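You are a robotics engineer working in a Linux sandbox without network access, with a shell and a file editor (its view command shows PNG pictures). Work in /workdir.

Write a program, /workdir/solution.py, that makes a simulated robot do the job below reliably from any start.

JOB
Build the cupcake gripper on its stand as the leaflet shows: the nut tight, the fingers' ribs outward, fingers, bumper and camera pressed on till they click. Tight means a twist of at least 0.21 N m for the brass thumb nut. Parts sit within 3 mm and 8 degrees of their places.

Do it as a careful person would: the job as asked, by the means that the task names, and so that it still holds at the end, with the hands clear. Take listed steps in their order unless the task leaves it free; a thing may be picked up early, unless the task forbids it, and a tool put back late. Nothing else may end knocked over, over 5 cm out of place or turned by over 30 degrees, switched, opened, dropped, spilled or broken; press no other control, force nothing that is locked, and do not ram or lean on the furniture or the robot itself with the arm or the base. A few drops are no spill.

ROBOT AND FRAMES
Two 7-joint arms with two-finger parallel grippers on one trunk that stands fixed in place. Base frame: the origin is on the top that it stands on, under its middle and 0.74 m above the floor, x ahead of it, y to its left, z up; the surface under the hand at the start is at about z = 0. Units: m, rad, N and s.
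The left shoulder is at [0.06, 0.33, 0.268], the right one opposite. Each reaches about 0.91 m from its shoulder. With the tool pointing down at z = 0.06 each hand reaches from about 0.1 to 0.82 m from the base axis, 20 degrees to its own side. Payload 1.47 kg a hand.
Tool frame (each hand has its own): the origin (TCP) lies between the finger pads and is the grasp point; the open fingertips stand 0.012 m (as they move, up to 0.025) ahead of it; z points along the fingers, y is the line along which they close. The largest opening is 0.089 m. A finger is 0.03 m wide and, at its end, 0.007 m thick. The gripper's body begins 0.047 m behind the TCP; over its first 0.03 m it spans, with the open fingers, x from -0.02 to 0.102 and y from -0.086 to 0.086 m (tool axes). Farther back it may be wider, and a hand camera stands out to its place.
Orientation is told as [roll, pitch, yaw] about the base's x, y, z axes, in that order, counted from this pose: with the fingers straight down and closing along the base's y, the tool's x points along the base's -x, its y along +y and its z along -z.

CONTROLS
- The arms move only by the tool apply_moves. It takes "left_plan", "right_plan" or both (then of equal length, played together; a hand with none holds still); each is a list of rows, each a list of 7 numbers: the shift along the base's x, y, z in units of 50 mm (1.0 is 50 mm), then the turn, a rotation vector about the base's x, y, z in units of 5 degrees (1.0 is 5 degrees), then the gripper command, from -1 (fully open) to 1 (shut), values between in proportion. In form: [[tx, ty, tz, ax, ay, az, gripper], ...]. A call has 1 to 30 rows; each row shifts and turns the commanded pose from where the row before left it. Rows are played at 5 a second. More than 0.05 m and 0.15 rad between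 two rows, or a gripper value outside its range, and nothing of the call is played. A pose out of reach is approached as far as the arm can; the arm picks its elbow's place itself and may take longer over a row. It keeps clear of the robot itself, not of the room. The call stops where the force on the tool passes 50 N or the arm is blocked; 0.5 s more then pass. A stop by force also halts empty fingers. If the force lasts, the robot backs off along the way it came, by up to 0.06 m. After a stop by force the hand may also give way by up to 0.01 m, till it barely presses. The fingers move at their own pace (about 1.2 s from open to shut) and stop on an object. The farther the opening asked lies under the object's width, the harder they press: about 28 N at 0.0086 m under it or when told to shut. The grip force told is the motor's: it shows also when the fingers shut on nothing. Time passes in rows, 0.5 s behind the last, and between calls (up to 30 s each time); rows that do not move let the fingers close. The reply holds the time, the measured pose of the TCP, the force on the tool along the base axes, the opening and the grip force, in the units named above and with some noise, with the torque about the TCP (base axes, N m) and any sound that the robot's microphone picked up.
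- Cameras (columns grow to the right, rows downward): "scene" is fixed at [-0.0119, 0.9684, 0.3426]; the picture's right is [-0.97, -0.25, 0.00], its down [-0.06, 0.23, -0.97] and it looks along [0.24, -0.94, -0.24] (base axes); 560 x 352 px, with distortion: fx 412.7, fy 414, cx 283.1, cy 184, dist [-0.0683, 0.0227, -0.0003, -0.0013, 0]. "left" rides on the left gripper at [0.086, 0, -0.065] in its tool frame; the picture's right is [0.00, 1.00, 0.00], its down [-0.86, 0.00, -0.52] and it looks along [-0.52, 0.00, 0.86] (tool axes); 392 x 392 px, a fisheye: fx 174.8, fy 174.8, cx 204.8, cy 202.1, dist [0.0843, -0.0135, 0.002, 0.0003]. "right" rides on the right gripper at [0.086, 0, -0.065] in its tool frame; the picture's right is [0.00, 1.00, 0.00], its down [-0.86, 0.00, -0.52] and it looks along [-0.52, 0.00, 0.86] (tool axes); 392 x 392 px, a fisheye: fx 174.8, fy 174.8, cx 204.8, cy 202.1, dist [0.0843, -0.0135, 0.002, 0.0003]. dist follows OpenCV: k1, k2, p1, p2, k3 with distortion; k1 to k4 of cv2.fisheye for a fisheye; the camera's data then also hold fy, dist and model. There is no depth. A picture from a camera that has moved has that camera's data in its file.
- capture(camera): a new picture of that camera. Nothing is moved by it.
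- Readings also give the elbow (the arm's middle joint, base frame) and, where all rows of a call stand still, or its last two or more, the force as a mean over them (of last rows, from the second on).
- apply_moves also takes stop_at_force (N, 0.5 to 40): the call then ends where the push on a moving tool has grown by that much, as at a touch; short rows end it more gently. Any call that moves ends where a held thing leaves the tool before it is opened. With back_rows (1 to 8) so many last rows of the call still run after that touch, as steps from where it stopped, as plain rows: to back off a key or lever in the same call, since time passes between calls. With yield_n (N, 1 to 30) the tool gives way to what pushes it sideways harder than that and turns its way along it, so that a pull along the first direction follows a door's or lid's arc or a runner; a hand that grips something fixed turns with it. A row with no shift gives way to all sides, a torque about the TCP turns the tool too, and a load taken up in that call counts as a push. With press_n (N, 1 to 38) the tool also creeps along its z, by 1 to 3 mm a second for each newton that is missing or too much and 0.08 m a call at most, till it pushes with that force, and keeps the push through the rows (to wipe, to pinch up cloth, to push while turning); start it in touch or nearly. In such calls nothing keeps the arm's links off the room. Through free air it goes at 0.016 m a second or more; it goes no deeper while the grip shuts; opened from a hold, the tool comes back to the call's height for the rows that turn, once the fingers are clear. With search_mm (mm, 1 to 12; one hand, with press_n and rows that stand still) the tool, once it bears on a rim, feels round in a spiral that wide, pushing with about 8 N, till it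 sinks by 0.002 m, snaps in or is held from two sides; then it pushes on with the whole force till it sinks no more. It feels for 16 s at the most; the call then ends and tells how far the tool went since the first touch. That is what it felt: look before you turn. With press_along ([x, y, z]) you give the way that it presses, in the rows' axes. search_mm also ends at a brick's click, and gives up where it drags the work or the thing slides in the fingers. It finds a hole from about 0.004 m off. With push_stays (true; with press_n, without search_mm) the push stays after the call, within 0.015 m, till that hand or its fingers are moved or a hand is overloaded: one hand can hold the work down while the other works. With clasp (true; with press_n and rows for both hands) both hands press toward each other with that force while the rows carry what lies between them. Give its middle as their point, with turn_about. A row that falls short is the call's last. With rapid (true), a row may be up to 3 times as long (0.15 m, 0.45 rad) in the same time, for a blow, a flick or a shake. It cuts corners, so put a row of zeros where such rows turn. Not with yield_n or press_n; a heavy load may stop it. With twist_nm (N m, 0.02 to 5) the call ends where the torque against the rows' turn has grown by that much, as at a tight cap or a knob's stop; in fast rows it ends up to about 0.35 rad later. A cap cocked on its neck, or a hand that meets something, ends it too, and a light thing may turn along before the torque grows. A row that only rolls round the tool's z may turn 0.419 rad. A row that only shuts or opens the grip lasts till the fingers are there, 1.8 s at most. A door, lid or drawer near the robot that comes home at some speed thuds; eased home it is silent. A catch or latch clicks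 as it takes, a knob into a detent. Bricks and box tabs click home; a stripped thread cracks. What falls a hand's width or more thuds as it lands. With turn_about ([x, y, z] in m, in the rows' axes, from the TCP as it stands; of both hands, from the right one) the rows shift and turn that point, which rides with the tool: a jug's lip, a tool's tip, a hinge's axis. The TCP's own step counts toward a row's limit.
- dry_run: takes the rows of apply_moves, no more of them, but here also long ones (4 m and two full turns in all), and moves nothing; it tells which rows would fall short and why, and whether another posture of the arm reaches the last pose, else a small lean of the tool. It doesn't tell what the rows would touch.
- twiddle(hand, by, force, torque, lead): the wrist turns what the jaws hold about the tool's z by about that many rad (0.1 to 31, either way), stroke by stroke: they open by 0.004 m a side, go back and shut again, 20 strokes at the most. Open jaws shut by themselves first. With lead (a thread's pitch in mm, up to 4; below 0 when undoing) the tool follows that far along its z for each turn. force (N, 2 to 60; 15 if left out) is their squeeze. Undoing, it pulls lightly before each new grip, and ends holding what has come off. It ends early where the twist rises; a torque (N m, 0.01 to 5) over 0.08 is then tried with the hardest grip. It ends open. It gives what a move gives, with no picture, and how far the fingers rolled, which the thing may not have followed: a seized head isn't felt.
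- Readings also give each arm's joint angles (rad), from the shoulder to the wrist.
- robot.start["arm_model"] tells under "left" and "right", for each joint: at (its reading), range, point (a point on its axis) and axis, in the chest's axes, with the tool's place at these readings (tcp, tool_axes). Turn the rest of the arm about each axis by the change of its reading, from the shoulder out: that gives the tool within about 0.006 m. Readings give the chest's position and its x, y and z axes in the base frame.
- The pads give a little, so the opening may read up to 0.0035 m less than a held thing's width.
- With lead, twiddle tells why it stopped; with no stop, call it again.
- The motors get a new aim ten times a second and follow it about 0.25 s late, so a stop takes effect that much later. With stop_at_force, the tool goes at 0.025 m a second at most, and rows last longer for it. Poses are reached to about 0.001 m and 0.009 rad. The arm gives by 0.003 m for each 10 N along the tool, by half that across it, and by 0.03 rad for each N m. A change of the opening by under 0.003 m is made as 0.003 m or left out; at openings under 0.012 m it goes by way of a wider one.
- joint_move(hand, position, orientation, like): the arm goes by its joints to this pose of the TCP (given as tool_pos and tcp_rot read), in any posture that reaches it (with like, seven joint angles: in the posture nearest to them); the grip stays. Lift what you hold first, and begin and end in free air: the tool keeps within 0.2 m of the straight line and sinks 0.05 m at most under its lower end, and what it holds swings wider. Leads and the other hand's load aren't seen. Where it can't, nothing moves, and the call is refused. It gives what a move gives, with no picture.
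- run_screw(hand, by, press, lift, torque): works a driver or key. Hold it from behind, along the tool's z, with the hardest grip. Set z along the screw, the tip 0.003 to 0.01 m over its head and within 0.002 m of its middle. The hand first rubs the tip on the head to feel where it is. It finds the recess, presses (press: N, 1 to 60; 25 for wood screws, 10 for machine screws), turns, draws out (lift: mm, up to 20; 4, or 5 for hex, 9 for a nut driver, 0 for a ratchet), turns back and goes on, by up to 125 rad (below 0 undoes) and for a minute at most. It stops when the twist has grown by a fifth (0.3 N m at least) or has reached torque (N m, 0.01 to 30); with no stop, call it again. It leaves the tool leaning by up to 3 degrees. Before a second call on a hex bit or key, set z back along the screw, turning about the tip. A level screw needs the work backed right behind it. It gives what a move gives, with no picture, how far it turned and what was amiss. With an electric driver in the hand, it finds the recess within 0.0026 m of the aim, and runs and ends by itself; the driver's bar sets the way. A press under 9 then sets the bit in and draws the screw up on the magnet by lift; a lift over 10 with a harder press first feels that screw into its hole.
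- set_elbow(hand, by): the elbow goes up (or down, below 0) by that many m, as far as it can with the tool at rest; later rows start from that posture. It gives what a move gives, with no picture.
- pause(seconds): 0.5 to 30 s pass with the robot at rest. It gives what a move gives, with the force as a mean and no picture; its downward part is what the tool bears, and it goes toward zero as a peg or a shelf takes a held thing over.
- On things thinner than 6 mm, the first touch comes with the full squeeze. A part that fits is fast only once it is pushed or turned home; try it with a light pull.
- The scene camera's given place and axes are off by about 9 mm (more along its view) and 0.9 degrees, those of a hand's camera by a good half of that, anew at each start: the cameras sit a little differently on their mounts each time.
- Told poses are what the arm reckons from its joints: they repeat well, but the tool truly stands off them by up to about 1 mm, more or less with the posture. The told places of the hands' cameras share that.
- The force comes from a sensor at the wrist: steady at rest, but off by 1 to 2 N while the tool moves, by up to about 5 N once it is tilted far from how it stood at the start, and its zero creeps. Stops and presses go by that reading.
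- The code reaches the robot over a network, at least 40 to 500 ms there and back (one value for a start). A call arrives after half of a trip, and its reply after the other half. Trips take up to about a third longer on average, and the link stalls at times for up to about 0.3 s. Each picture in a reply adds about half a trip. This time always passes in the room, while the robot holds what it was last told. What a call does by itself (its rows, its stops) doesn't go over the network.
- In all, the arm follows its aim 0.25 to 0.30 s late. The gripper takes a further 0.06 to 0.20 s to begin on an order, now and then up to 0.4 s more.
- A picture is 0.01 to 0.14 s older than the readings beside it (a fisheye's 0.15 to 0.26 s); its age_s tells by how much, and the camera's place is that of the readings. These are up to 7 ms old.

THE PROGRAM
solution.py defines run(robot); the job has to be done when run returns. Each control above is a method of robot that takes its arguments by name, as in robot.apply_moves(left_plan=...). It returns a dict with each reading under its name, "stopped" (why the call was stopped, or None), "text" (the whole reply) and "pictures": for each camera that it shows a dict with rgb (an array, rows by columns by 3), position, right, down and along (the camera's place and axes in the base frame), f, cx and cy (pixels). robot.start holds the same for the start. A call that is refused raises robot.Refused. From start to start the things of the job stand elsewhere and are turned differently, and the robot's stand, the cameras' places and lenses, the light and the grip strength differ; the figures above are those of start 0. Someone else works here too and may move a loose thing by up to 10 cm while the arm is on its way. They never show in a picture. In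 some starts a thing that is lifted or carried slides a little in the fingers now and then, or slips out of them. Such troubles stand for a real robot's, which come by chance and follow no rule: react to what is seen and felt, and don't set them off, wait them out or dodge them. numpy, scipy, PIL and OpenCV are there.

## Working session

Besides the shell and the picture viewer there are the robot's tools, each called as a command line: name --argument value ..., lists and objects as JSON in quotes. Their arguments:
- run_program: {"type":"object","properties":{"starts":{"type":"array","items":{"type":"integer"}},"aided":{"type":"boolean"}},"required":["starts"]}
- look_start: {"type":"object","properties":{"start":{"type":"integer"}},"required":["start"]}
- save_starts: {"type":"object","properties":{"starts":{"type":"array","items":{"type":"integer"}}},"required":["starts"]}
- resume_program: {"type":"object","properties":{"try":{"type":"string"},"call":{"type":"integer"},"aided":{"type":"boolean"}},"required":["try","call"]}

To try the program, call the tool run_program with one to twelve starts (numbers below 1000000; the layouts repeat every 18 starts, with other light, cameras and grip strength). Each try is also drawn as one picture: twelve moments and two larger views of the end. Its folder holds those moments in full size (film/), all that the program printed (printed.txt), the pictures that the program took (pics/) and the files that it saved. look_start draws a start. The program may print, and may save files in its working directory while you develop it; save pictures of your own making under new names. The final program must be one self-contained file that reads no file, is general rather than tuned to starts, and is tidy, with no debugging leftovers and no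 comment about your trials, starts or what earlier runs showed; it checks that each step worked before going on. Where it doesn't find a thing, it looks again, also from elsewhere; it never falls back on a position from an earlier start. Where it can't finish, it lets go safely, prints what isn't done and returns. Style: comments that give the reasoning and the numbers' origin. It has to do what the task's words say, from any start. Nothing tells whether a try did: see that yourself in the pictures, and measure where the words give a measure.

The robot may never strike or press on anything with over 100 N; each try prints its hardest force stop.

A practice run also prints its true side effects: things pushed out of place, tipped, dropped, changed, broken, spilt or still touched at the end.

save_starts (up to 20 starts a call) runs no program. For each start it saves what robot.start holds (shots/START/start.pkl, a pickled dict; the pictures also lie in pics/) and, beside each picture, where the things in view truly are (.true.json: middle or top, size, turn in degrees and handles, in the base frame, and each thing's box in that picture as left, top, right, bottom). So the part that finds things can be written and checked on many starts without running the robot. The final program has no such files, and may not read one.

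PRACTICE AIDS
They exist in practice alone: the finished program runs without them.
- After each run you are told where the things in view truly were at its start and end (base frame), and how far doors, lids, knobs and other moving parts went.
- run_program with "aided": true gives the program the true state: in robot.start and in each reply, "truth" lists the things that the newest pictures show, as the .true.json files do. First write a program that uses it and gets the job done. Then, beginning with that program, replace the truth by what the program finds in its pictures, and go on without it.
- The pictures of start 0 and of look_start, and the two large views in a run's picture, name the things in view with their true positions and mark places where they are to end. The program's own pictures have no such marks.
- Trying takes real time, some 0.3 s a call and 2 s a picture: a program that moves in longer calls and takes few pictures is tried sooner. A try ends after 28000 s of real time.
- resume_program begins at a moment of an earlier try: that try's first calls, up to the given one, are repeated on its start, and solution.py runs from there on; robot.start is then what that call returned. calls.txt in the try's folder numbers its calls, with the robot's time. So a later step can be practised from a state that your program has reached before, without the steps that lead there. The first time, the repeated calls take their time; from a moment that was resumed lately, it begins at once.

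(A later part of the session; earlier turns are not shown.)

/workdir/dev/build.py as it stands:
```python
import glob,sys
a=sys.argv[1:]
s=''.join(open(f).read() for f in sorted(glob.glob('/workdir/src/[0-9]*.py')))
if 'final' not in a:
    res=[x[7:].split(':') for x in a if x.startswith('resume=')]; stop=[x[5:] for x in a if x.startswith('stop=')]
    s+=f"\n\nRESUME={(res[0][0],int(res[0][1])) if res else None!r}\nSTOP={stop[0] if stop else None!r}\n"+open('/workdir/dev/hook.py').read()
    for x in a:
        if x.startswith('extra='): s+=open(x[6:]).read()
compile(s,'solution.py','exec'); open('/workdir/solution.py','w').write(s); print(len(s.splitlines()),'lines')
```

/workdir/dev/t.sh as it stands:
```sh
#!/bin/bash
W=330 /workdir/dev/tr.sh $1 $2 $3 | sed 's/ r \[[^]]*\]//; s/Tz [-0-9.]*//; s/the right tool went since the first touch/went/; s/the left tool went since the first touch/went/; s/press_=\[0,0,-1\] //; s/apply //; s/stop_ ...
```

View /workdir/tmp/sheet.png

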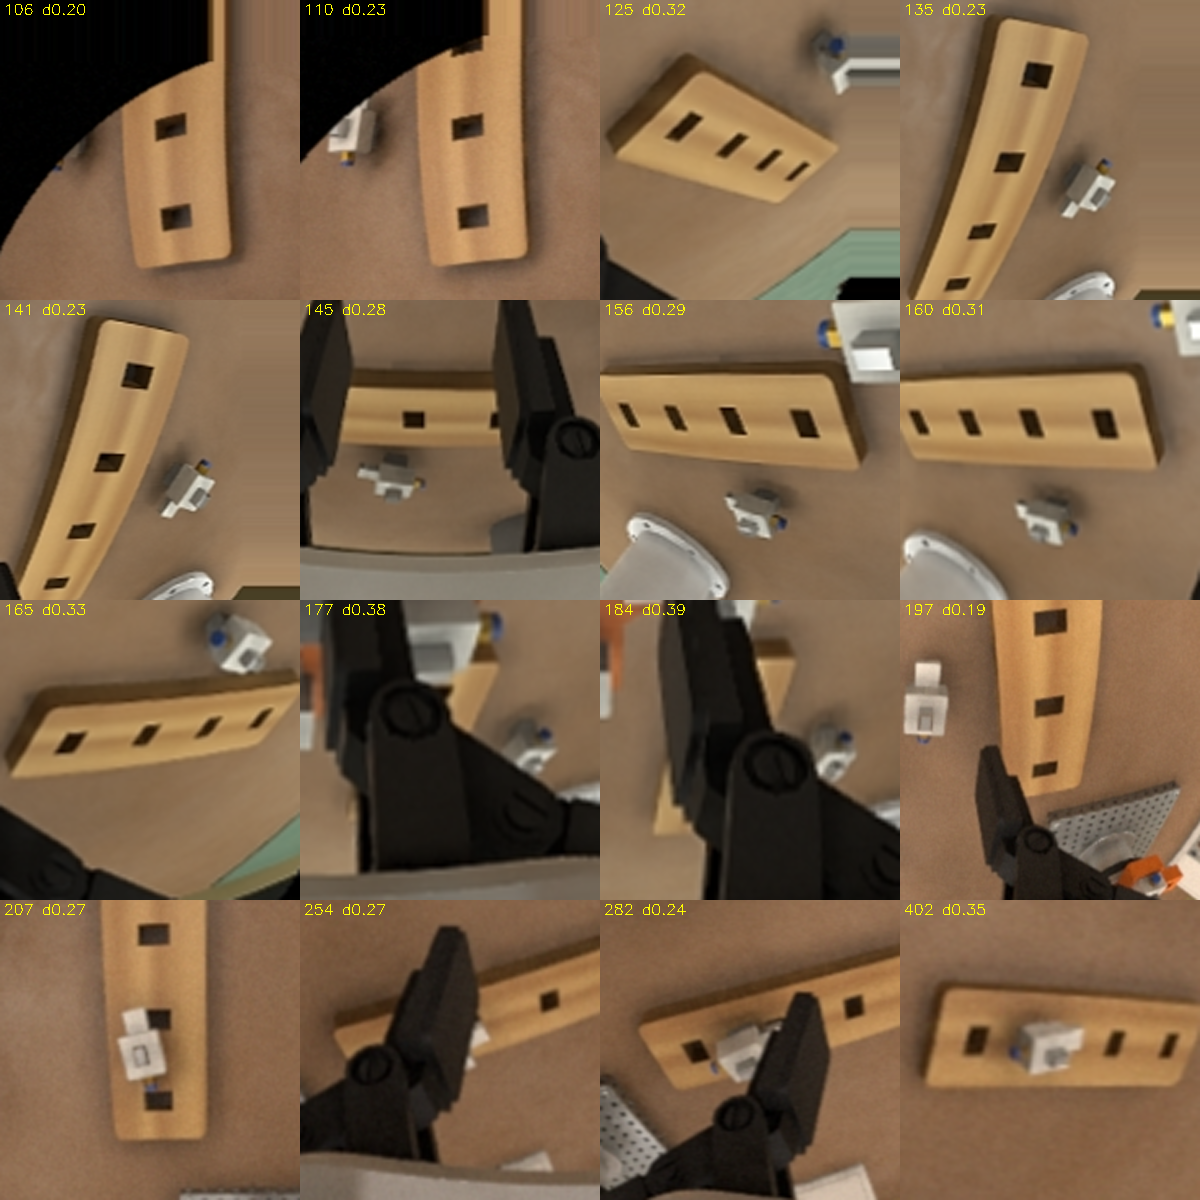

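```bash
cd /workdir; cp solution.py bak/solution_037_check.py; cmp solution.py bak/solution_037.py && echo same; cat src/30_view.py src/70_body.py; python3 dev/build.py
```

```text
same


# --------------------------------------------------------------------------
# Pictures
# --------------------------------------------------------------------------

class View:
    """A picture of a hand's fisheye, with the camera's frame (right, down, along).
    `hue` is that of the table in this camera's other pictures, if it is known."""

    def __init__(self, picture, hue=None):
        self.data = picture
        self.rgb = np.asarray(picture['rgb'], np.float32)
        self.told = frame(np.column_stack([picture[k] for k in ('right', 'down', 'along')]),
                          picture['position'])
        self.pose = self.told
        self.own = []               # the robot's moving parts, as they stood
        self.table, self.hue = self.table_colour(hue)

    @property
    def eye(self):
        return self.pose[:3, 3]

    def pixels(self, points, pose=None):
        pose = self.pose if pose is None else pose
        rays = (points - pose[:3, 3]) @ pose[:3, :3]
        across = np.hypot(rays[..., 0], rays[..., 1]) + 1e-12
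        angle = np.arctan2(across, rays[..., 2])
        bent = angle * np.polyval([*self.data['dist'][::-1], 1], angle ** 2) / across
        return np.stack([self.data['cx'] + self.data['f'] * bent * rays[..., 0],
                         self.data['cy'] + self.data['fy'] * bent * rays[..., 1]], -1)

    def colours(self, points):
        """The colours in which a grid of points appears, and where the lens shows them at all."""
        spots = self.pixels(points).astype(np.float32)
        radius = np.hypot(spots[..., 0] - self.data['cx'], spots[..., 1] - self.data['cy'])
        # The round picture of the lens fades out from about 198 px off its middle.
        shown = (radius < 197) & (spots > 1).all(-1) & (spots < np.array(self.rgb.shape[1::-1]) - 2).all(-1)
        return cv2.remap(self.rgb, spots, None, cv2.INTER_CUBIC).clip(0), shown

    def table_colour(self, hue):
        """The brown of the table top, and its hue (red and blue over green, as logarithms). All
        colours are judged against it, which takes out the light and the camera's cast."""
        spread = np.linspace(-1.2, 1.2, 50) * max(self.eye[2], 0.2)
        ground = np.stack([*np.meshgrid(spread, spread), np.zeros((50, 50))], -1) + self.eye * (1, 1, 0)
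        rgb, shown = self.colours(ground)
        rgb = rgb[shown & (rgb[..., 1] > 30)] + 1
        hues = np.log(rgb[:, ::2] / rgb[:, 1:2])

        def around(middle, width):
            off = np.linalg.norm(hues - middle, axis=1)
            return off <= max(width, np.quantile(off, 0.02))
        if hue is None:
            # Its red is 1.22 and its blue 0.785 of its green, give or take 20 % for a camera's cast.
            # Paper, plate and bench may come as near to that, but of the common hues it is the reddest.
            near = hues[around(np.log([1.22, 0.785]), 0.22)]
            alike = (np.linalg.norm(near[:, None] - near, axis=2) < 0.04).sum(1)
            hue = max(near[alike > 0.3 * alike.max()], key=lambda h: h[0])
        for _ in range(3):
            brown = around(hue, 0.1)
            hue = np.median(hues[brown], axis=0)
        return np.median(rgb[brown], axis=0), hue


class Patch:
    """What a view shows around a point, redrawn on a plane through that point."""

    def __init__(self, view, centre, half, size, level=False):
        self.view, self.centre, self.size, self.step = view, np.array(centre), size, 2 * half / size
        along = -EZ if level else unit(centre - view.eye)
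        right = EX if level else unit(np.cross(view.pose[:3, 1], along))
        self.axes = np.column_stack([right, np.cross(along, right), along])
        self.foot = (self.centre - view.eye) @ self.axes
        rows, cols = np.indices((size, size))
        self.rgb, self.shown = view.colours(self.points(cols, rows))

    def points(self, cols, rows):
        offsets = (np.stack([cols, rows], -1) - (self.size - 1) / 2) * self.step
        return self.centre + offsets @ self.axes[:, :2].T

    def spots(self, points):
        """Columns and rows of points; those that aren't in front are left out."""
        rays = (points - self.view.eye) @ self.axes
        rays = rays[rays[:, 2] > 0.02 * self.foot[2]]
        return (rays[:, :2] * self.foot[2] / rays[:, 2:] - self.foot[:2]) / self.step + (self.size - 1) / 2

    def fill(self, image, points, colour, zoom=1):
        spots = (self.spots(points) + 0.5) * zoom - 0.5
        if len(spots) > 2:
            outline = cv2.convexHull(np.round(spots.clip(-2e4, 2e4) * 16).astype(np.int32))
            cv2.fillConvexPoly(image, outline, colour, shift=4)

    def cover(self, things, margin, counts=lambda piece, top: True):
        """The mask of what the things' pieces hide, widened by a margin. They are drawn from
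        low to high, so a piece that doesn't count clears the mask where it lies over others."""
        mask = np.zeros((self.size, self.size), np.uint8)
        outlines = [(carried(thing.pose, piece.dots), piece) for thing in things for piece in thing.shape.pieces]
        for points, piece in sorted(outlines, key=lambda outline: outline[0][:, 2].max()):
            self.fill(mask, points, int(counts(piece, points[:, 2].max())))
        return cv2.distanceTransform(1 - mask, cv2.DIST_L2, 3) * self.step <= margin

    def draw(self, shape, pose, paints):
        """Which share of each pixel shows each paint of a shape (drawn three times as fine)."""
        image = np.zeros((3 * self.size, 3 * self.size, len(paints)), np.uint8)
        eye = (self.view.eye - pose[:3, 3]) @ pose[:3, :3]
        for piece in sorted(shape.pieces, key=lambda p: -np.linalg.norm(p.middle - eye)):
            self.fill(image, carried(pose, piece.corners), [255 * shows_as(piece.paint, p) for p in paints], 3)
        small = cv2.resize(image, (self.size, self.size), interpolation=cv2.INTER_AREA)
        return small.reshape(self.size, self.size, -1).astype(np.float32) / 255

    def evidence(self, paint):
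        """How surely each pixel shows a paint, from 0 to 1."""
        rgb = self.rgb / self.view.table
        # In a glint on brass the red is cut off (at 230 to 255); it is really about as strong as the green.
        glint = (self.rgb[..., 0] > 220) & (self.rgb[..., 2] < 0.7 * self.rgb[..., 1])
        rgb[glint, 0] = rgb[glint, :2].max(-1)
        light = rgb.mean(-1)
        tint = (rgb[..., 0] - rgb[..., 1] + 1j * (rgb[..., 2] - rgb[..., 1])) / (light + 0.02)
        if paint == 'table':
            return ramp(abs(tint - GREY / 5), 0.2, 0.12) * ramp(light, 0.3, 0.45)
        if paint in TINTS:
            share = tint / TINTS[paint][0]      # 0 on the table, 1 on the paint
            off_hue = abs(np.angle(share)) / DEG - TINTS[paint][1]
            found = ramp(share.real, 0.25, 0.75) * ramp(off_hue, 6, -6) * ramp(light, 0.15, 0.3)
            if paint == 'brass':
                # In a stronger glint the green is cut off too; a grey as bright would have 1.2 times
                # as much blue. Where it is all white, it counts as far as it borders on brass.
                red, green, blue = self.rgb.transpose(2, 0, 1)
                washed = green > np.maximum(215, 0.94 * red)
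                found = np.maximum(found, washed * (blue < 0.93 * green) * ramp(rgb[..., 2] - 1.16 * rgb[..., 1], 0, -0.3))
                found = np.maximum(found, ndimage.binary_propagation(found > 0.5, mask=washed | (found > 0.5)) & washed)
            return found
        # Glare greys the table too, by up to half: grey counts from the table's own nearby.
        share = tint / GREY
        bare = self.shown & (abs(share - 0.2) < 0.45) & (light > 0.6)
        reach = 0.015 / self.step
        glare = blurred(bare * share.real, reach) / (blurred(bare, reach) + 0.02)
        grey = ramp((share.real - glare) / (1 - glare), 0.3, 0.75) * ramp(abs(np.angle(share)) / DEG, 55, 40)
        dark = ramp(light, 0.45, 0.3)       # near black the hue is noise; no shadow is as dark
        if paint == 'cool':
            return np.maximum(grey, dark)
        not_blue = ramp(share.real, 2.3, 1.7)       # the fingers' blue lies on beyond grey
        if paint == 'white':
            return not_blue * grey * ramp(light, 0.5, 0.75)
        return not_blue * np.maximum(grey * (ramp(light, 0.95, 0.7) if paint == 'black' else 1), dark)


# A paint's tint is red less green and (imaginary) blue less green, over the mean of the
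# three, with the table's colour as 1, 1, 1. With it, the degrees that its hue may stray.
TINTS = {'orange': (0.49 - 0.43j, 23), 'red': (1.1 + 0.02j, 22), 'green': (-0.79 - 0.51j, 35),
         'blue': (-0.57 + 0.62j, 35), 'brass': (0.06 - 0.62j, 23)}
GREY = -0.165 + 0.21j
GREYS = ('white', 'metal', 'black')


def shows_as(paint, sought):
    return paint in {'grey': GREYS, 'cool': (*GREYS, 'blue')}.get(sought, (sought,))


def ramp(value, none, full):
    return np.clip((value - none) / (full - none), 0, 1).astype(np.float32)


def blurred(image, sigma):
    return cv2.GaussianBlur(image.astype(np.float32), (0, 0), sigma).reshape(image.shape)


# --------------------------------------------------------------------------
# The robot's calls, in frames
# --------------------------------------------------------------------------

class Body:
    """Each arm's told poses are off by about 1 mm; `bias` brings both into one frame at the stand."""

    def __init__(self, robot):
        self.robot, self.reading = robot, robot.start
        self.arms = {hand: Arm(robot.start, hand) for hand in HANDS}
        self.asked = dict.fromkeys(HANDS, OPEN)     # the openings last asked for
        self.correction = dict.fromkeys(HANDS, np.eye(4))
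        self.bias = dict.fromkeys(HANDS, np.zeros(3))
        self.hues = {}      # of the table in each camera's first picture, which shows most of it
        self.clicked = False

    def call(self, name, **arguments):
        self.reading = getattr(self.robot, name)(**arguments)
        self.clicked |= any(line.startswith('heard') and ('snap' in line or 'click' in line)
                            for line in self.reading['text'].splitlines())
        return self.reading['stopped']

    def tool(self, hand):
        rot = Rotation.from_euler('xyz', self.reading[hand + '_tcp_rot']).as_matrix() @ FINGERS_DOWN
        return frame(rot, self.reading[hand + '_tool_pos'] - self.bias[hand])

    def joints(self, hand):
        return np.array(self.reading[hand + '_joint angles'])

    def width(self, hand):
        return self.reading[hand + '_width']

    def squeeze(self, hand):
        return self.reading[hand + '_grasp_force']

    def off(self, hand, pose):
        """How far the tool is from a pose, a turn counting by what it moves 0.06 m away."""
        tool = self.tool(hand)
        return max(np.linalg.norm(tool[:3, 3] - pose[:3, 3]), 0.06 * np.linalg.norm(rotation_between(tool, pose)))

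    def play(self, hand, twists, **options):
        """Plays rows of (shift, turn) in m and rad; gives why it stopped early, or None."""
        grip = float(np.clip(1 - 2 * self.asked[hand] / OPEN, -1, 1))
        rows = [[*map(float, twist / np.repeat([0.05, 5 * DEG], 3)), grip] for twist in twists]
        for first in range(0, len(rows), 30):
            stopped = self.call('apply_moves', **{hand + '_plan': rows[first:first + 30]}, **options)
            if stopped:
                return stopped
        return None

    def move(self, hand, *poses, step=0.015, **options):
        """Straight moves from pose to pose. A last row at rest lets the arm, which lags by 0.3 s, catch up."""
        way = through([self.tool(hand), *poses], step)
        twists = [np.r_[b[:3, 3] - a[:3, 3], rotation_between(a, b)] for a, b in zip(way, way[1:])]
        return self.play(hand, twists + [np.zeros(6)], **options)

    def settle(self, hand, pose, **options):
        """A move ends up to 1.5 mm off; one or two more bring that to about 0.5 mm."""
        for _ in range(3):
            stopped = self.move(hand, pose, **options)
            if stopped or self.off(hand, pose) < 0.6 * MM:
                break
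        return stopped

    def set_jaws(self, hand, opening):
        if opening != self.asked[hand]:
            self.asked[hand] = opening
            self.play(hand, np.zeros((3, 6)))

    def swing(self, hand, posture):
        """Moves the joints to a posture, in legs so short that the robot takes each straight.
        Gives why it stopped early, or None."""
        start = self.joints(hand)
        for q in np.linspace(start, posture, int(abs(posture - start)[:6].max() / 0.9) + 2)[1:]:
            tools = self.arms[hand].chain(np.linspace(self.joints(hand), q, 9)[1:])[0]
            angles = Rotation.from_matrix(tools[-1, :3, :3] @ FINGERS_DOWN).as_euler('xyz')
            try:
                stopped = self.call('joint_move', hand=hand, position=(tools[-1, :3, 3] + self.bias[hand]).tolist(),
                                    orientation=angles.tolist(), like=q.tolist())
            except self.robot.Refused:
                # Moves by the joints are refused with wide margins: lead the tool along the same way.
                stopped = self.move(hand, *tools, stop_at_force=15) or (self.off(hand, tools[-1]) > 0.01 and 'it fell short')
            if stopped:
                return stopped
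        return None

    def balls(self, hand, posture):
        """An arm with its open hand as balls that the other must keep out of: (middles, radii)."""
        tool, balls = self.arms[hand].links(posture)
        points = carried(tool[0], hand_points(OPEN)[0][::6])
        return np.vstack([balls[0], points]), np.r_[LINK_RADII, np.full(len(points), 25 * MM)] + GUARD

    def view(self, hand, picture=None):
        """A new picture of a hand's camera (or one of this moment), with the robot's own parts marked."""
        view = View(picture or self.robot.capture(camera=hand)['pictures'][hand], self.hues.get(hand))
        view.hand = hand
        self.hues.setdefault(hand, view.hue)
        for side in HANDS:
            view.own += gripper_things(self.tool(side), self.width(side), BARE_PALM if side == hand else PALM)
            view.own += [Thing(LINK_BALL, frame(pos=p)) for p in self.arms[side].links(self.joints(side))[1][0, :-2]]
        return self.corrected(view)

    def corrected(self, view):
        view.pose = shifted(view.told @ self.correction[view.hand], -self.bias[view.hand])
        return view
2349 lines
```

run_program --starts '[112,118]' --aided true

```text
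start 112: the program ran to its end; ended at 1389 s after 595 calls; force stops 0; side effects: none; picture: runs/038_start112/film.png
truly, at the start (base frame, m): orange cross hub middle [0.401, 0.194, 0.008], turned -44.0 degrees; white finger mount middle [0.172, 0.146, 0.019], turned -104.0 degrees; white finger mount middle [0.125, -0.099, 0.019], turned -177.0 degrees; white finger mount middle [0.25, -0.139, 0.019], turned 116.0 degrees; white finger mount middle [0.439, -0.052, 0.019], turned 137.0 degrees; red clamp disc middle [0.23, -0.235, 0.005], turned 85.0 degrees; brass thumb nut middle [0.299, -0.232, 0.008], turned 50.0 degrees; green palm bumper middle [0.513, -0.437, 0.009], turned -125.0 degrees; black camera middle [0.377, -0.362, 0.012], turned 138.0 degrees; blue finger middle [0.21, -0.379, 0.011], turned 107.0 degrees; blue finger middle [0.474, -0.326, 0.011], turned 35.0 degrees; blue finger middle [0.212, -0.475, 0.011], turned -153.0 degrees; blue finger middle [0.416, -0.474, 0.011], turned -86.0 degrees; cupcake gripper leaflet middle [0.609, -0.05, 0.133], turned -92.0 degrees; parts board middle [0.25, 0.155, 0.008], turned -90.0 degrees
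truly, at the end (base frame, m): orange cross hub middle [0.34, -0.08, 0.074], turned -89.0 degrees; white finger mount middle [0.382, -0.079, 0.087], turned 0.0 degrees; white finger mount middle [0.341, -0.122, 0.087], turned -89.0 degrees; white finger mount middle [0.299, -0.08, 0.087], turned -179.0 degrees; white finger mount middle [0.339, -0.039, 0.087], turned 91.0 degrees; red clamp disc middle [0.34, -0.081, 0.091], turned 101.0 degrees; green palm bumper middle [0.34, -0.08, 0.123], turned -79.0 degrees; black camera middle [0.284, -0.136, 0.062], turned 72.0 degrees; blue finger middle [0.382, -0.079, 0.136], turned 1.0 degrees; blue finger middle [0.341, -0.123, 0.136], turned -89.0 degrees; blue finger middle [0.298, -0.08, 0.136], turned -179.0 degrees; blue finger middle [0.339, -0.038, 0.136], turned 91.0 degrees
[483] Trying again: the finger is not where it was.
[588] The gripper is built.
[593] calls 593 pics 85 cpu 79

start 118: the program ran to its end; ended at 1381 s after 637 calls; force stops 0; side effects: none; picture: runs/038_start118/film.png
truly, at the start (base frame, m): orange cross hub middle [0.73, -0.107, 0.008], turned 162.0 degrees; white finger mount middle [0.675, 0.125, 0.019], turned 172.0 degrees; white finger mount middle [0.9, -0.154, 0.019], turned 87.0 degrees; white finger mount middle [0.46, -0.061, 0.019], turned 77.0 degrees; white finger mount middle [0.818, 0.188, 0.019], turned -7.0 degrees; red clamp disc middle [0.19, -0.291, 0.005], turned 53.0 degrees; brass thumb nut middle [0.382, 0.079, 0.008], turned 57.0 degrees; green palm bumper middle [0.334, -0.143, 0.009], turned 175.0 degrees; black camera middle [0.341, -0.059, 0.012], turned -174.0 degrees; blue finger middle [0.502, 0.236, 0.011], turned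 -59.0 degrees; blue finger middle [0.143, -0.07, 0.011], turned 17.0 degrees; blue finger middle [0.233, -0.017, 0.011], turned 35.0 degrees; blue finger middle [0.396, -0.036, 0.011], turned -177.0 degrees; cupcake gripper leaflet middle [0.572, -0.312, 0.133], turned -180.0 degrees
truly, at the end (base frame, m): orange cross hub middle [0.57, -0.04, 0.074], turned -180.0 degrees; white finger mount middle [0.529, -0.041, 0.087], turned -180.0 degrees; white finger mount middle [0.571, -0.082, 0.087], turned -90.0 degrees; white finger mount middle [0.57, 0.001, 0.087], turned 90.0 degrees; white finger mount middle [0.612, -0.04, 0.087], turned 0.0 degrees; red clamp disc middle [0.57, -0.04, 0.091], turned 43.0 degrees; green palm bumper middle [0.57, -0.04, 0.123], turned -166.0 degrees; black camera middle [0.514, 0.016, 0.062], turned 40.0 degrees; blue finger middle [0.613, -0.04, 0.136], turned 1.0 degrees; blue finger middle [0.529, -0.041, 0.136], turned -180.0 degrees; blue finger middle [0.571, -0.083, 0.136], turned -90.0 degrees; blue finger middle [0.57, 0.001, 0.136], turned 90.0 degrees
[249] Trying again: the left arm stopped on its way: it fell short.
[253] Trying again: the left arm stopped on its way: it fell short.
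[436] Trying again: the left arm stopped on its way: stopped (left hand): the held thing left the tool; the commanded pose is now the measured one.
[445] Trying again: the finger is not where it was.
[630] The gripper is built.
[635] calls 635 pics 91 cpu 104
```

```bash
cd /workdir; dev/t.sh 038_start118 232 275 | cut -c1-330; cat src/50_arm.py
```

```text
232 l s5 n=4 d=[0.1,0.3,-33.3] p [570.0,-84.5,128.4] F [-0.4,0.1,0.0]  w 24.2 28.1
233 l s5 n=2 d=[0.2,0.1,1.4] p [571.0,-84.5,130.3] F [-0.4,0.1,-0.2]  w 24.2 28.1
234 l s5 n=2 d=[-0.8,0.1,-0.5] p [569.3,-84.1,129.9] F [-0.3,0.1,-0.5]  w 24.2 28.3
    HELD mount@[570.0,-81.3,108.1] y-90 r0 d0.00 tilt0  truth[-1.0,-1.7,-0.1] yaw-90.0 tilt0
236 l s4 n=10 d=[0.9,-0.3,-22.1] p [570.6,-84.2,108.6] F [-0.6,0.6,2.3]  w 24.2 27.5
237 l n=3 p [570.7,-83.9,107.0] F [-0.2,0.1,0.1]  w 40.2 0.0
238 l n=5 d=[0.0,0.0,60.0] p [570.1,-84.1,166.8] F [-0.1,-0.2,-0.1]  w 40.2 0.1
INSPECT True mount@[571.4,-81.6,87.0] y-89 r0 d0.17 [0.93 1.  ]  truth[-0.4,-0.4,-0.0] yaw-90.0 tilt0 hub hub@[570.8,-39.4,73.5] y1 r0 d0.15  truth[-0.8,-0.6,0.5] yaw-180
STATE 239 disc
244 l n=3 p [235.4,-233.0,130.1] F [0.0,0.1,-0.1]  w 60.1 0.0
CHOSE disc@[190.9,-290.2,4.5] y0 r0 d0.20 left pinch5 lean0 open76 cost0.8/0.5 final=False goal[580.0,140.0,0.0] cpu44
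248 l s15 n=30 d=[-189.5,-287.4,-164.3] p [250.3,-253.9,124.4] F [0.0,-0.1,-0.3]  w 60.1 0.0
249 l s15 n=7 d=[-59.2,-30.8,-40.8] p [201.2,-280.5,89.9] F [-0.2,0.1,-0.3]  w 60.1 0.2 left hand out of reach,approached as far as the arm can: row 6 (row 6: the arm wou
PRINT Trying again: the left arm stopped on its way: it fell short.
STATE 249 disc
CHOSE disc@[190.9,-290.2,4.5] y0 r0 d0.20 left pinch5 lean0 open76 cost1.4/0.7 final=False goal[580.0,140.0,0.0] cpu47
253 l s15 n=9 d=[0.3,-53.4,-27.0] p [192.0,-269.2,92.1] F [-0.3,0.2,0.0]  w 60.1 0.1 left hand out of reach,approached as far as the arm can: row 7 (row 7: the arm would 
PRINT Trying again: the left arm stopped on its way: it fell short.
STATE 253 disc
CHOSE disc@[190.9,-290.2,4.5] y0 r0 d0.20 left pinch0 lean10 open76 cost0.7/0.5 final=False goal[580.0,140.0,0.0] cpu51
258 l n=3 p [204.1,-290.8,85.8] F [-0.3,0.0,-0.2]  w 76.0 0.0
    ~ disc@[190.9,-290.4,4.5] y0 r0 d0.17 by 0.2  truth[-0.9,-0.6,0.5] yaw53.0 tilt0
260 l s5 n=5 d=[-7.9,0.0,-47.2] p [196.3,-290.5,38.8] F [-0.3,0.2,-0.3]  w 76.0 0.1
261 l s5 n=6 d=[-2.2,-0.3,-12.1] p [194.2,-291.0,26.3] F [-0.4,0.2,0.1]  w 76.0 0.1
262 l n=3 p [194.9,-290.8,26.7] F [-0.2,0.2,0.0]  w 55.4 27.1
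263 l n=6 d=[-0.8,0.0,60.0] p [193.5,-290.5,86.6] F [-0.3,0.2,-0.7]  w 55.4 26.7
    HELD disc@[579.8,139.7,79.9] y0 r0 d0.00 tilt0  truth[-0.8,-0.7,-0.9] yaw58.0 tilt1
270 l s5 n=6 d=[0.2,0.3,-67.4] p [583.3,139.8,33.8] F [-0.5,0.1,-0.5]  w 54.2 25.3
271 l s3 n=9 d=[-0.0,-0.1,-10.5] p [583.3,140.0,27.3] F [-0.2,0.0,0.1]  w 54.2 25.1 stopped in row 7: FORCE
272 l n=3 p [583.3,139.9,27.2] F [-0.1,0.3,0.1]  w 72.9 0.0
273 l n=6 d=[13.0,0.0,73.9] p [596.3,140.1,101.2] F [-0.2,0.1,-0.2]  w 72.9 0.0
    ~ disc@[579.8,140.1,4.5] y0 r0 d0.19 by 0.3  truth[-0.8,-0.1,0.5] yaw58.0 tilt0
STATE 274 disc
CHOSE disc@[579.8,140.1,4.5] y0 r0 d0.19 left pinch10 lean0 open76 cost0.0/0.5 final=True goal[570.8,-39.4,96.5] cpu55


# --------------------------------------------------------------------------
# The arms: kinematics, and room to move
# --------------------------------------------------------------------------

FINGERS_DOWN = np.diag([-1.0, 1.0, -1.0])       # the tool's axes at roll, pitch and yaw 0
LIMIT_MARGIN = 0.15     # rad; nearer to a joint's end the arm swings its elbow about

# Balls that cover the links, for each joint those that it carries: mm from the shoulder with all
# joints at 0, for the right arm. The left is its mirror image. Each link is cranked to one side.
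LINKS = [[(0, 0, 0), (0, 40, 0)],
         [(0, 82, 0), (0, 84, 55), (0, 82, 110), (0, 40, 135), (0, 0, 140)],
         [(0, 0, 190), (12, 0, 240), (52, 8, 293), (52, -38, 293)],
         [(52, -85, 293), (15, -90, 333), (-22, -85, 368), (-25, -42, 380), (-25, 0, 380), (-25, 0, 432)],
         [(-25, 0, 485), (-25, -25, 530), (-25, -55, 580), (-25, -60, 635)],
         [(-25, 0, 635), (-63, 0, 640), (-101, 0, 635), (-101, 0, 685), (-101, 0, 732)]]
CARRIER = np.repeat(np.arange(6), [len(link) for link in LINKS])
LINK_RADII = np.where(CARRIER < 4, 52, 47) * MM
LINK_BALL = Shape(rod(55, (-50, 50), 'white', sides=8))     # as it is drawn
LINK_SPARE = 8 * MM     # the leaflet's place is known to about that
# The robot's own guard stops an arm 12 mm from a link, and a hand about 75 mm from a column's axis.
GUARD = 14 * MM
GUARDED = [Thing(Shape(rod(75, (0, 330), 'white', sides=16)), column.pose) for column in ROBOT_BODY[1:]]


class Arm:
    """One arm as the chain of joint axes in robot.start. All methods take stacks of postures."""

    def __init__(self, start, hand):
        model = start['arm_model'][hand]
        chest = frame(np.array(start['chest axes']).T, start['chest position'])
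        self.at = np.array(model['at'])
        self.low, self.high = np.array(model['range']).T + [[LIMIT_MARGIN], [-LIMIT_MARGIN]]
        self.low[3] = 0.55      # the elbow is straight at 0.40
        self.low[5] = 0.2       # the wrist at 0; bent the other way, the camera comes near the forearm
        self.points = carried(chest, np.array(model['point']))
        self.axes = np.array([chest[:3, :3] @ unit(a) for a in model['axis']])
        self.tool = chest @ frame(np.array(model['tool_axes']).T, model['tcp'])
        self.crosses = np.array([np.cross(np.eye(3), a) for a in self.axes])
        self.shoulder = self.points[0]
        upright = self.shoulder + np.vstack(LINKS) * (MM, MM if hand == 'right' else -MM, MM)
        self.balls = np.array([carried(inverse(motion), ball[None])[0]
                               for motion, ball in zip(self.motions(np.zeros(7))[0, CARRIER], upright)])

    def motions(self, q):
        """How what each joint carries has moved from where it was at the start."""
        q = np.atleast_2d(q)
        sines, versines = np.sin(q - self.at)[..., None, None], 1 - np.cos(q - self.at)[..., None, None]
        moved = np.tile(np.eye(4), (len(q), 7, 1, 1))
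        moved[..., :3, :3] += sines * self.crosses + versines * (self.crosses @ self.crosses)
        moved[..., :3, 3] = self.points - (moved[..., :3, :3] @ self.points[..., None])[..., 0]
        for j in range(1, 7):
            moved[:, j] = moved[:, j - 1] @ moved[:, j]
        return moved

    def chain(self, q):
        """The tool's frames, and a point on each joint's axis and that axis."""
        moved = self.motions(q)
        points, axes = ((moved[..., :3, :3] @ v[..., None])[..., 0] for v in (self.points, self.axes))
        return moved[:, 6] @ self.tool, points + moved[..., :3, 3], axes

    def reach(self, target, q, rounds, swivel=None):
        """Least-norm steps toward a pose, as the robot's own controller takes them. With
        `swivel`, the spare freedom draws the third joint there. Gives postures and which are good."""
        q = np.array(q, float)
        for done in range(rounds):
            tool, points, axes = self.chain(q)
            error = np.hstack([target[:3, 3] - tool[:, :3, 3], 0.3 * Rotation.from_matrix(
                target[:3, :3] @ tool[:, :3, :3].transpose(0, 2, 1)).as_rotvec()])
            jacobian = np.concatenate([np.cross(axes, tool[:, None, :3, 3] - points), 0.3 * axes], 2)
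            step = np.zeros_like(q)
            if swivel is not None and done < rounds - 6:
                step[:, 2] = 0.5 * (swivel - q[:, 2])
            square = jacobian.transpose(0, 2, 1) @ jacobian + 1e-4 * np.eye(6)
            step += (jacobian @ np.linalg.solve(square, (error - (step[:, None] @ jacobian)[:, 0])[..., None]))[..., 0]
            q += step / np.maximum(1, abs(step).max(1, keepdims=True) / 0.4)
        if swivel is not None:
            q = wrap(q - (self.low + self.high) / 2) + (self.low + self.high) / 2
        return q, (np.linalg.norm(error, axis=1) < MM) & self.allows(q)

    def allows(self, q):
        return ((q > self.low) & (q < self.high)).all(-1)

    def azimuth(self, point):
        """The first joint's angle that faces a point."""
        return np.arctan2(point[1] - self.shoulder[1], point[0] - self.shoulder[0]) * np.sign(self.axes[0, 2])

    def postures(self, target):
        """Postures for a pose, the most natural first: elbow up, wrist straight, joints off their ends."""
        wrist = target[:3, 3] - 0.247 * target[:3, 2]       # the wrist's axis lies 76 mm beside this
        if np.linalg.norm(wrist - self.shoulder) > 0.73:
            return np.zeros((0, 7))
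        seeds = np.array([[self.azimuth(wrist), 0.1, swivel, 1.9, roll, 1.1, 0]
                          for swivel in (0, -0.7, 0.7, -1.4, 1.4) for roll in (0, -1.5, 1.5, 3)])
        tool = self.chain(seeds)[0]
        seeds[:, 6] = np.arctan2(tool[:, :3, 1] @ target[:3, 0], tool[:, :3, 0] @ target[:3, 0])
        seeds[:, 6] *= np.sign(self.axes[6] @ self.tool[:3, 2])
        q, good = self.reach(target, seeds, 30, swivel=seeds[:, 2])
        q = q[good][np.unique(q[good].round(1), axis=0, return_index=True)[1]]
        return q[np.argsort(self.strain(q))]

    def strain(self, q):
        room = np.minimum(q - self.low, self.high - q)
        return abs(q[..., 2]) + 0.5 * abs(q[..., 4]) + 0.1 * abs(q[..., 6]) + 3 * np.maximum(0, 0.4 - room).sum(-1)

    def follow(self, q, poses):
        """The postures that straight moves through these poses lead to from each of q,
        as [pose, q], and which of q get through."""
        trail, good = [], np.ones(len(q), bool)
        for pose in poses:
            moved, fine = self.reach(pose, q, 5)
            good &= fine & (abs(moved - q).max(1) < 0.4)
            q = moved
            trail.append(q)
        return np.array(trail), good

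    def links(self, q):
        """The tool's frames, and the middles of the balls that stand for the links."""
        moved = self.motions(q)
        carriers = moved[:, CARRIER]
        return moved[:, 6] @ self.tool, (carriers[..., :3, :3] @ self.balls[..., None])[..., 0] + carriers[..., :3, 3]


PALM_SKIN = PALM.skin(18 * MM)
JAW_SKINS = JAW.pieces[0].skin(6 * MM), JAW.pieces[1].skin(14 * MM)


def hand_points(opening):
    """Points on the gripper (tool frame) and their radii; the sparse ones have 3 mm to spare."""
    pads, links = (np.vstack([carried(jaw, skin) for jaw in jaw_frames(opening)]) for skin in JAW_SKINS)
    points = np.vstack([pads, links, PALM_SKIN])
    return points, np.where(np.arange(len(points)) < len(pads), 0, 3 * MM)


def gaps(points, radii, things, enough=0.04, table=True):
    """For each set of balls [set, ball], its least distance from the things and the table."""
    radii = np.broadcast_to(radii, points.shape[:2])
    least = np.minimum((points[..., 2] - radii).min(1) if table else np.full(len(points), enough), enough)
    low, high, widest = points.min((0, 1)), points.max((0, 1)), radii.max()
    for thing in things:
        middle, reach = thing.middle, thing.shape.radius + enough
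        if np.linalg.norm(middle - middle.clip(low, high)) < reach + widest:
            near = ((points - middle) ** 2).sum(-1) < (reach + radii) ** 2
            np.minimum.at(least, np.nonzero(near)[0], thing.distance(points[near]) - radii[near])
    return least


def ball_gaps(points, radii, others, other_radii):
    """The same against other balls [set, ball]."""
    squares = (points ** 2).sum(-1)[..., None] + (others ** 2).sum(-1)[:, None] - 2 * points @ others.transpose(0, 2, 1)
    return (np.sqrt(squares.clip(0)) - radii[:, None] - other_radii).min((1, 2))


def straight(a, b, step=0.01, angle=0.08):
    """Poses on the straight way from a to b, without a."""
    twist = rotation_between(a, b)
    shift = b[:3, 3] - a[:3, 3]
    count = max(1, int(np.ceil(max(np.linalg.norm(shift) / step, np.linalg.norm(twist) / angle) - 1e-6)))
    return [frame(turn(t * twist) @ a[:3, :3], a[:3, 3] + t * shift) for t in np.arange(1, count + 1) / count]


def through(poses, step=0.01):
    """Poses along a chain of straight ways, with its start."""
    return np.array([poses[0]] + [p for a, b in zip(poses, poses[1:]) for p in straight(a, b, step)])


class Room:
    """What one arm, with its hand at an opening and perhaps a load, has to keep clear of."""

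    def __init__(self, arm, things, opening, load=None, other_arm=None):
        self.arm, self.things, self.other_arm = arm, things, other_arm
        self.points, self.radii = hand_points(opening)
        self.hand, self.hand_radii = self.points[::2], self.radii[::2]
        if load is not None:
            self.points, self.radii = np.vstack([self.points, load]), np.r_[self.radii, np.zeros(len(load))]

    def hand_gaps(self, tools):
        return np.minimum(gaps(carried(tools, self.points), self.radii, self.things),
                          gaps(carried(tools, self.hand), self.hand_radii, GUARDED, table=False))

    def body_gaps(self, q):
        """The links against the things, and links and hand against the arms."""
        tool, balls = self.arm.links(q)
        hand, radii = carried(tool, self.hand), LINK_RADII + LINK_SPARE
        shoulder, inner, wrist = CARRIER < 2, CARRIER < 4, CARRIER == 5
        aside = [t for t in self.things if np.linalg.norm(t.pose[:2, 3] - self.arm.shoulder[:2]) > 0.02]
        least = np.minimum.reduce([
            gaps(balls[:, ~shoulder], radii[~shoulder], self.things + GUARDED),
            gaps(balls[:, shoulder], radii[shoulder], aside),
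            ball_gaps(hand, self.hand_radii, balls[:, inner], LINK_RADII[inner] + GUARD),
            ball_gaps(balls[:, wrist], radii[wrist], balls[:, shoulder], LINK_RADII[shoulder] + GUARD)])
        if self.other_arm is not None:
            others, other_radii = self.other_arm
            least = np.minimum(least, ball_gaps(np.hstack([balls, hand]), np.r_[radii, self.hand_radii],
                                                others[None], other_radii))
        return least

    def allows(self, q, ends):
        """Which postures keep the hand 30 mm clear, and the links 5 mm. Over one of the `ends`
        (tool, hand's gap, links' gap) that has less, it need only get better by 1 mm for each
        5 mm that the hand goes aside; a turn counts by what it moves 0.1 m away."""
        tools, for_hand, for_links = self.arm.chain(q)[0], 0.03, 5 * MM
        for end, hand_gap, body_gap in ends:
            aside = np.linalg.norm(tools[:, :2, 3] - end[:2, 3], axis=1) \
                + 0.1 * Rotation.from_matrix(tools[:, :3, :3] @ end[:3, :3].T).magnitude()
            for_hand = np.minimum(for_hand, hand_gap - 2 * MM + aside / 5)
            for_links = np.minimum(for_links, body_gap - 2 * MM + aside / 5)
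        return (self.hand_gaps(tools) > for_hand) & (self.body_gaps(q) > for_links)

    def is_free(self, a, b, ends):
        """Whether the straight way in joint space is allowed. Most bad ways fail on a coarse first pass."""
        q = np.linspace(a, b, int(abs(b - a).max() / 0.025) + 5)
        return self.allows(q[2::5], ends).all() and self.allows(q, ends).all()

    def stops(self, q, goal, directions):
        """Postures for a way that begins or ends at q: along straight lines from there, and
        drawn in toward a high posture."""
        tool, stops = self.arm.chain(q)[0][0], []
        for direction in directions:
            trail, _ = self.arm.follow([q], [shifted(tool, far * direction) for far in np.arange(1, 13) * 0.02])
            stops += list(trail[2::3, 0])
        for first, last in ((q[0], q[6]), (q[0], goal[6]), (0.0, q[6])):
            high = np.array([first, *HIGH_POSTURE, last])
            stops += [high, (q + high) / 2]
        return [stop for stop in stops if self.arm.allows(stop)]

    def ends(self, *postures):
        q = np.array(postures)
        tools = self.arm.chain(q)[0]
        return list(zip(tools, self.hand_gaps(tools), self.body_gaps(q)))

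    def route(self, start, goal):
        """Postures from start to goal between which the joints can move straight, or None.
        If rising won't get the hand out of a tight spot, it may slant off to any side."""
        ends = self.ends(start, goal)
        for directions in ([EZ], [EZ] + [turn(a * EZ) @ unit((2, 0, 1)) for a in np.arange(0, 360, 45) * DEG]):
            stops = np.array(self.stops(start, goal, directions) + self.stops(goal, goal, directions))
            way = self.shortest(np.vstack([start, goal, stops[self.allows(stops, ends)]]), ends)
            if way is not None:
                return way
        return None

    def way_out(self, start):
        """Postures that lead out of a tight spot. Each step is the best of 80 small random ones:
        the roomiest, and the nearest to the high posture."""
        way, ends, chance = [start], self.ends(start), np.random.default_rng()
        high = np.array([0, *HIGH_POSTURE, start[6]])
        for _ in range(60):
            trials = way[-1] + chance.normal(0, 0.03, (80, 7)) * (1, 1, 1, 1, 2, 2, 2)
            trials = trials[self.arm.allows(trials) & self.allows(trials, ends)]
            if len(trials):
                room = self.hand_gaps(self.arm.chain(trials)[0]) + self.body_gaps(trials)
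                best = trials[np.argmax(room - 0.1 * np.linalg.norm(trials - high, axis=1))]
                if len(way) > 1 and self.is_free(way[-2], best, ends):
                    way[-1] = best
                elif self.is_free(way[-1], best, ends):
                    way.append(best)
        return way

    def shortest(self, nodes, ends):
        """The shortest free way from the first posture to the second by way of the others.
        A leg is only checked when a shortest way wants it."""
        lengths = np.linalg.norm((nodes[:, None] - nodes) * (1, 1, 0.7, 0.7, 0.4, 0.4, 0.25), axis=2) + 0.15
        checked = set()
        for _ in range(400):
            before = dijkstra(lengths, indices=0, return_predecessors=True)[1]
            if before[1] < 0:
                return None
            way = [1]
            while way[0]:
                way.insert(0, before[way[0]])
            for i, j in zip(way, way[1:]):
                if (i, j) not in checked and not self.is_free(nodes[i], nodes[j], ends):
                    lengths[i, j] = lengths[j, i] = np.inf
                    break
                checked.add((i, j))
            else:
                return nodes[way]
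        return None


# Joints 2 to 6 with the fingers down, 0.4 m up: drawn in to 0.3 m from the shoulder, and
# 0.42 m out, where the elbow doesn't stand back toward the other arm.
HIGH_POSTURE = [-0.6, 0, 2.05, 0, 1.69]
IDLE_POSTURE = [-0.1, 0, 1.6, 0, 1.7]
```

```bash
cd /workdir; cat tmp/drops2.py; cat tmp/simdrop.py; cat runs/0[23]*/printed.txt | sed 's/^\[[0-9]*\] //' | grep -v '^calls' | sed 's/[0-9.]* mm/N mm/; s/row [0-9]*/row N/; s/Left to do.*//' | sort | uniq -c | sort -rn | head -50 | cut -c1-200
```

```text
exec(open('dev/rep.py').read())
import os,re
nr=0; out=[]
for d in sorted(glob.glob('runs/0[1-9][0-9]_*')):
    if not os.path.exists(d+'/dev.pkl') or d<'runs/015': continue
    T=open(d+'/trace.txt').read().split('\n')
    try: D=pickle.load(open(d+'/dev.pkl','rb'))
    except Exception: continue
    nr+=1; kind=None; n=0; last=None; prev=None
    for l in T:
        m=re.match(r'(\d+) ',l)
        if m:
            n=int(m.group(1)); 
            mp=re.search(r' p \[([^\]]*)\]',l)
            if mp: prev=last; last=np.array(list(map(float,mp.group(1).replace(',',' ').split()))); lastl=l
        if l.startswith('CHOSE'): kind=l.split()[1].split('@')[0]
        if l.startswith('PRINT') and any(w in l for w in('left the tool','no longer held','slipped out')):
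            before=[e for e in D['log'] if e['n']<n-3 and e['truth'] and not e['state']['held']]; after=[e for e in D['log'] if e['n']>n and e['truth']]
            if not after or not before: continue
            f=lambda e:[t for t in e['truth'] if t['name'].endswith(kind) or (kind in('hub','disc','nut') and kind in t['name'])]
            new=[t for t in f(after[0]) if all(np.linalg.norm(np.subtract(t['centre'],u['centre']))>0.0015 for u in f(before[-1]))]
            if not new: continue
            t=min(new,key=lambda t:np.linalg.norm(np.array(t['centre'][:2])*1000-last[:2]))
            c=np.array(t['centre'])*1000
            print(d[5:],n,kind,'tool',last.round(),'prev',prev.round(),'end',c.round(),'tilt',t['tilt'],'dist %.0f'%np.linalg.norm((c-last)[:2]), lastl.split()[1:3])
print(nr,'runs')
exec(open('dev/rep.py').read())
import os,random,collections
half=int(sys.argv[1]); rng=np.random.default_rng(half+int(sys.argv[2])); t0=time.time()
runs=sorted(glob.glob('runs/03[2-4]_*'))[half::2]; rng.shuffle(runs)
SC=[58,1,45,2,1,239,18,65,39,20,6,41,69,93,11,234,2,2,68,18,4,19,104,77,48,84,30,89,72,59,122,17,168,255,48,163]
C=collections.Counter(); keep=[]
while time.time()-t0<540:
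  for d in runs:
    if time.time()-t0>540: break
    D=pickle.load(open(d+'/dev.pkl','rb'))
    es=[e for e in D['log'] if e['state']['stand'] is not None and not e['state']['held'] and e['n']>60]
    for _ in range(3):
        e=es[rng.integers(len(es))]; j,v=replay(e); j.failed.clear()
        st=next((s for s in STEPS if not j.scene.all_fitted(s.kind)),None)
        if st is None: continue
        ps=j.scene.of_kind(st.kind,fitted=False)
        if not ps or st.kind.name in('hub','disc'): continue
        p=ps[rng.integers(len(ps))]; k=p.kind; S=j.scene.stand.pose[:3,3]
        at=p.middle+(S-p.middle)*rng.uniform(0,0.6); a=rng.uniform(0,6.283); r=rng.choice([s for s in SC if s>10])*MM*rng.uniform(0.8,1.2)
        dirn=np.array([np.cos(a),np.sin(a),0]); rest=rng.choice({'mount':[0,1,3,1,3,6,7,2,4,5],'finger':[1,2,3,4],'camera':[1,1,1,0,2],'nut':[0,0,1],'bumper':[0,0,1]}[k.name]); yaw=rng.uniform(0,6.283)
        others=j.scene.things(p); pose=None
        for rr in np.r_[np.arange(r,-0.2,-0.003)]:
            P=k.lying(rest,at+rr*dirn,yaw)
            if gaps(carried(P[None],k.skin),0,others,table=False)[0]>0: pose=P; break
        if pose is None: continue
        p.pose=pose; c=np.abs(CELLS-p.middle*(1,1,0)).max(-1)<0.03
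        t=time.time(); m=j.planner(p).next_move(p,st,j.seats(st)); res='normal'
        if not m: res='rough' if j.planner(p).rough_move(p,st,j.seats(st)) else 'none'
        C[k.name,res]+=1
        if res!='normal':
            near=min(others,key=lambda t:t.distance(p.middle[None])[0]); nm=[n for n,s in dict(STAND=STAND,BOARD=BOARD,LEAFLET=LEAFLET,BENCH=BENCH,MAST=MAST,COLUMN=COLUMN).items() if near.shape is s] or [near.kind.name]
            print(d[5:],e['n'],res,_ps(p),nm,'%.0f'%(near.distance(carried(p.pose,k.skin)).min()/MM),'stand %.0f'%(np.linalg.norm((p.middle-S)[:2])/MM),'%.0fs'%(time.time()-t),flush=True)
            keep.append((d,e['n'],k.name,pose,res))
print(sorted(C.items())); pickle.dump(keep,open(f'tmp/simdrop{half}_{sys.argv[2]}.pkl','wb'))
    101 The gripper is built.
     99 Trying again: the mount is not where it was.
     39 Trying again: the hand touched something on its way in.
     38 Trying again: the finger is not where it was.
     32 Trying again: the arm fell short.
     31 Trying again: the camera is not where it was.
     25 Trying again: the mount has slid by N mm in the jaws.
     22 Trying again: the right arm stopped on its way: stopped (right hand): the held thing left the tool; the commanded pose is now the measured one.
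     20 Trying again: the jaws shut to N mm on the finger.
     16 Trying again: the finger has slid by N mm in the jaws.
     15 Trying again: the left arm stopped on its way: it fell short.
     11 Trying again: the hub is not where it was.
      9 Trying again: the jaws shut to N mm on the mount.
      8 Trying again: the nut is not where it was.
      8 Trying again: the left arm stopped on its way: stopped (left hand): the held thing left the tool; the commanded pose is now the measured one.
      8 Trying again: no untried grip is left for the mount.
      5 ROUGH nut 29
      4 Trying again: the nut is no longer held as it was.
      4 Trying again: the disc is no longer held as it was.
      3 Trying again: there is less room at the camera than it seemed.
      3 Trying again: the mount is no longer held as it was.
      3 Trying again: the jaws shut to N mm on the disc.
      3 Trying again: the hub did not go home.
      3 ROUGH mount 31
      3 ROUGH finger 28
      3 ROUGH bumper 32
      3 Not finished: the mount would not go into its place.
      2 [ 0.1922 -0.2771  0.0524] [1.335, 0.707, 0.026, 1.553, -0.023, 0.874, 0.667] [0.003, 0.005, 2.438]
      2 Trying again: there is less room at the mount than it seemed.
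      2 Trying again: the place for the finger is taken.
      2 Trying again: the left arm stopped on its way: stopped in row N (left hand): the arm was blocked (arm near the other arm); the commanded pose is now the measured one.
      2 Trying again: the jaws shut to N mm on the nut.
      2 Trying again: the jaws shut to N mm on the bumper.
      2 Trying again: the camera is no longer held as it was.
      2 ROUGH mount 51
      2 ROUGH mount 50
      2 ROUGH finger 47
      2 Not finished, since no mount was found that a hand can take. 
      1 tw yaw 119.1 z 121.5 T [-0.06, 0.05, 0.0] F [0.3, 0.3, 0.2] w 0.0433 [('hub', 90.0, 0.074), ('nut', 155.0, 0.104)] STOP
      1 turn yaw 141.3 z 121.8 T [0.02, 0.07, 0.29] F [0.1, -0.3, 0.2] w 0.0296 [('hub', 90.0, 0.074), ('nut', 157.0, 0.104)] None
      1 turn yaw 139.6 z 121.8 T [0.0, 0.04, 0.26] F [0.4, 0.2, 0.2] w 0.0296 [('hub', 90.0, 0.074), ('nut', 157.0, 0.104)] None
      1 turn yaw 137.3 z 121.7 T [-0.05, 0.08, 0.21] F [-0.1, 0.2, 0.8] w 0.0296 [('hub', 90.0, 0.074), ('nut', 157.0, 0.104)] None
      1 turn yaw 135.3 z 121.7 T [0.0, -0.01, 0.17] F [-0.2, 0.1, 0.7] w 0.0296 [('hub', 90.0, 0.074), ('nut', 156.0, 0.104)] None
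      1 turn yaw 133.2 z 121.6 T [-0.08, 0.02, 0.16] F [-0.3, 0.6, 0.4] w 0.0296 [('hub', 90.0, 0.074), ('nut', 156.0, 0.104)] None
      1 turn yaw 131.4 z 121.6 T [0.02, 0.01, 0.14] F [0.3, 0.6, 0.5] w 0.0293 [('hub', 90.0, 0.074), ('nut', 156.0, 0.104)] None
      1 turn yaw 129.3 z 121.6 T [0.06, 0.0, 0.08] F [-0.3, -0.2, 0.1] w 0.0293 [('hub', 90.0, 0.074), ('nut', 156.0, 0.104)] None
      1 turn yaw 127.0 z 121.5 T [0.14, -0.11, 0.05] F [0.1, 0.0, 0.4] w 0.0293 [('hub', 90.0, 0.074), ('nut', 156.0, 0.104)] None
      1 turn yaw 125.0 z 121.5 T [-0.02, -0.04, 0.02] F [-0.3, 0.7, 0.8] w 0.0289 [('hub', 90.0, 0.074), ('nut', 156.0, 0.104)] None
      1 turn yaw 122.9 z 121.5 T [0.02, 0.03, -0.01] F [-0.2, 0.4, 0.5] w 0.0285 [('hub', 90.0, 0.074), ('nut', 156.0, 0.104)] None
      1 turn yaw 118.8 z 121.5 T [-0.05, 0.06, 0.33] F [0.1, -0.2, -0.2] w 0.0281 [('hub', 90.0, 0.074), ('nut', 155.0, 0.104)] None
```

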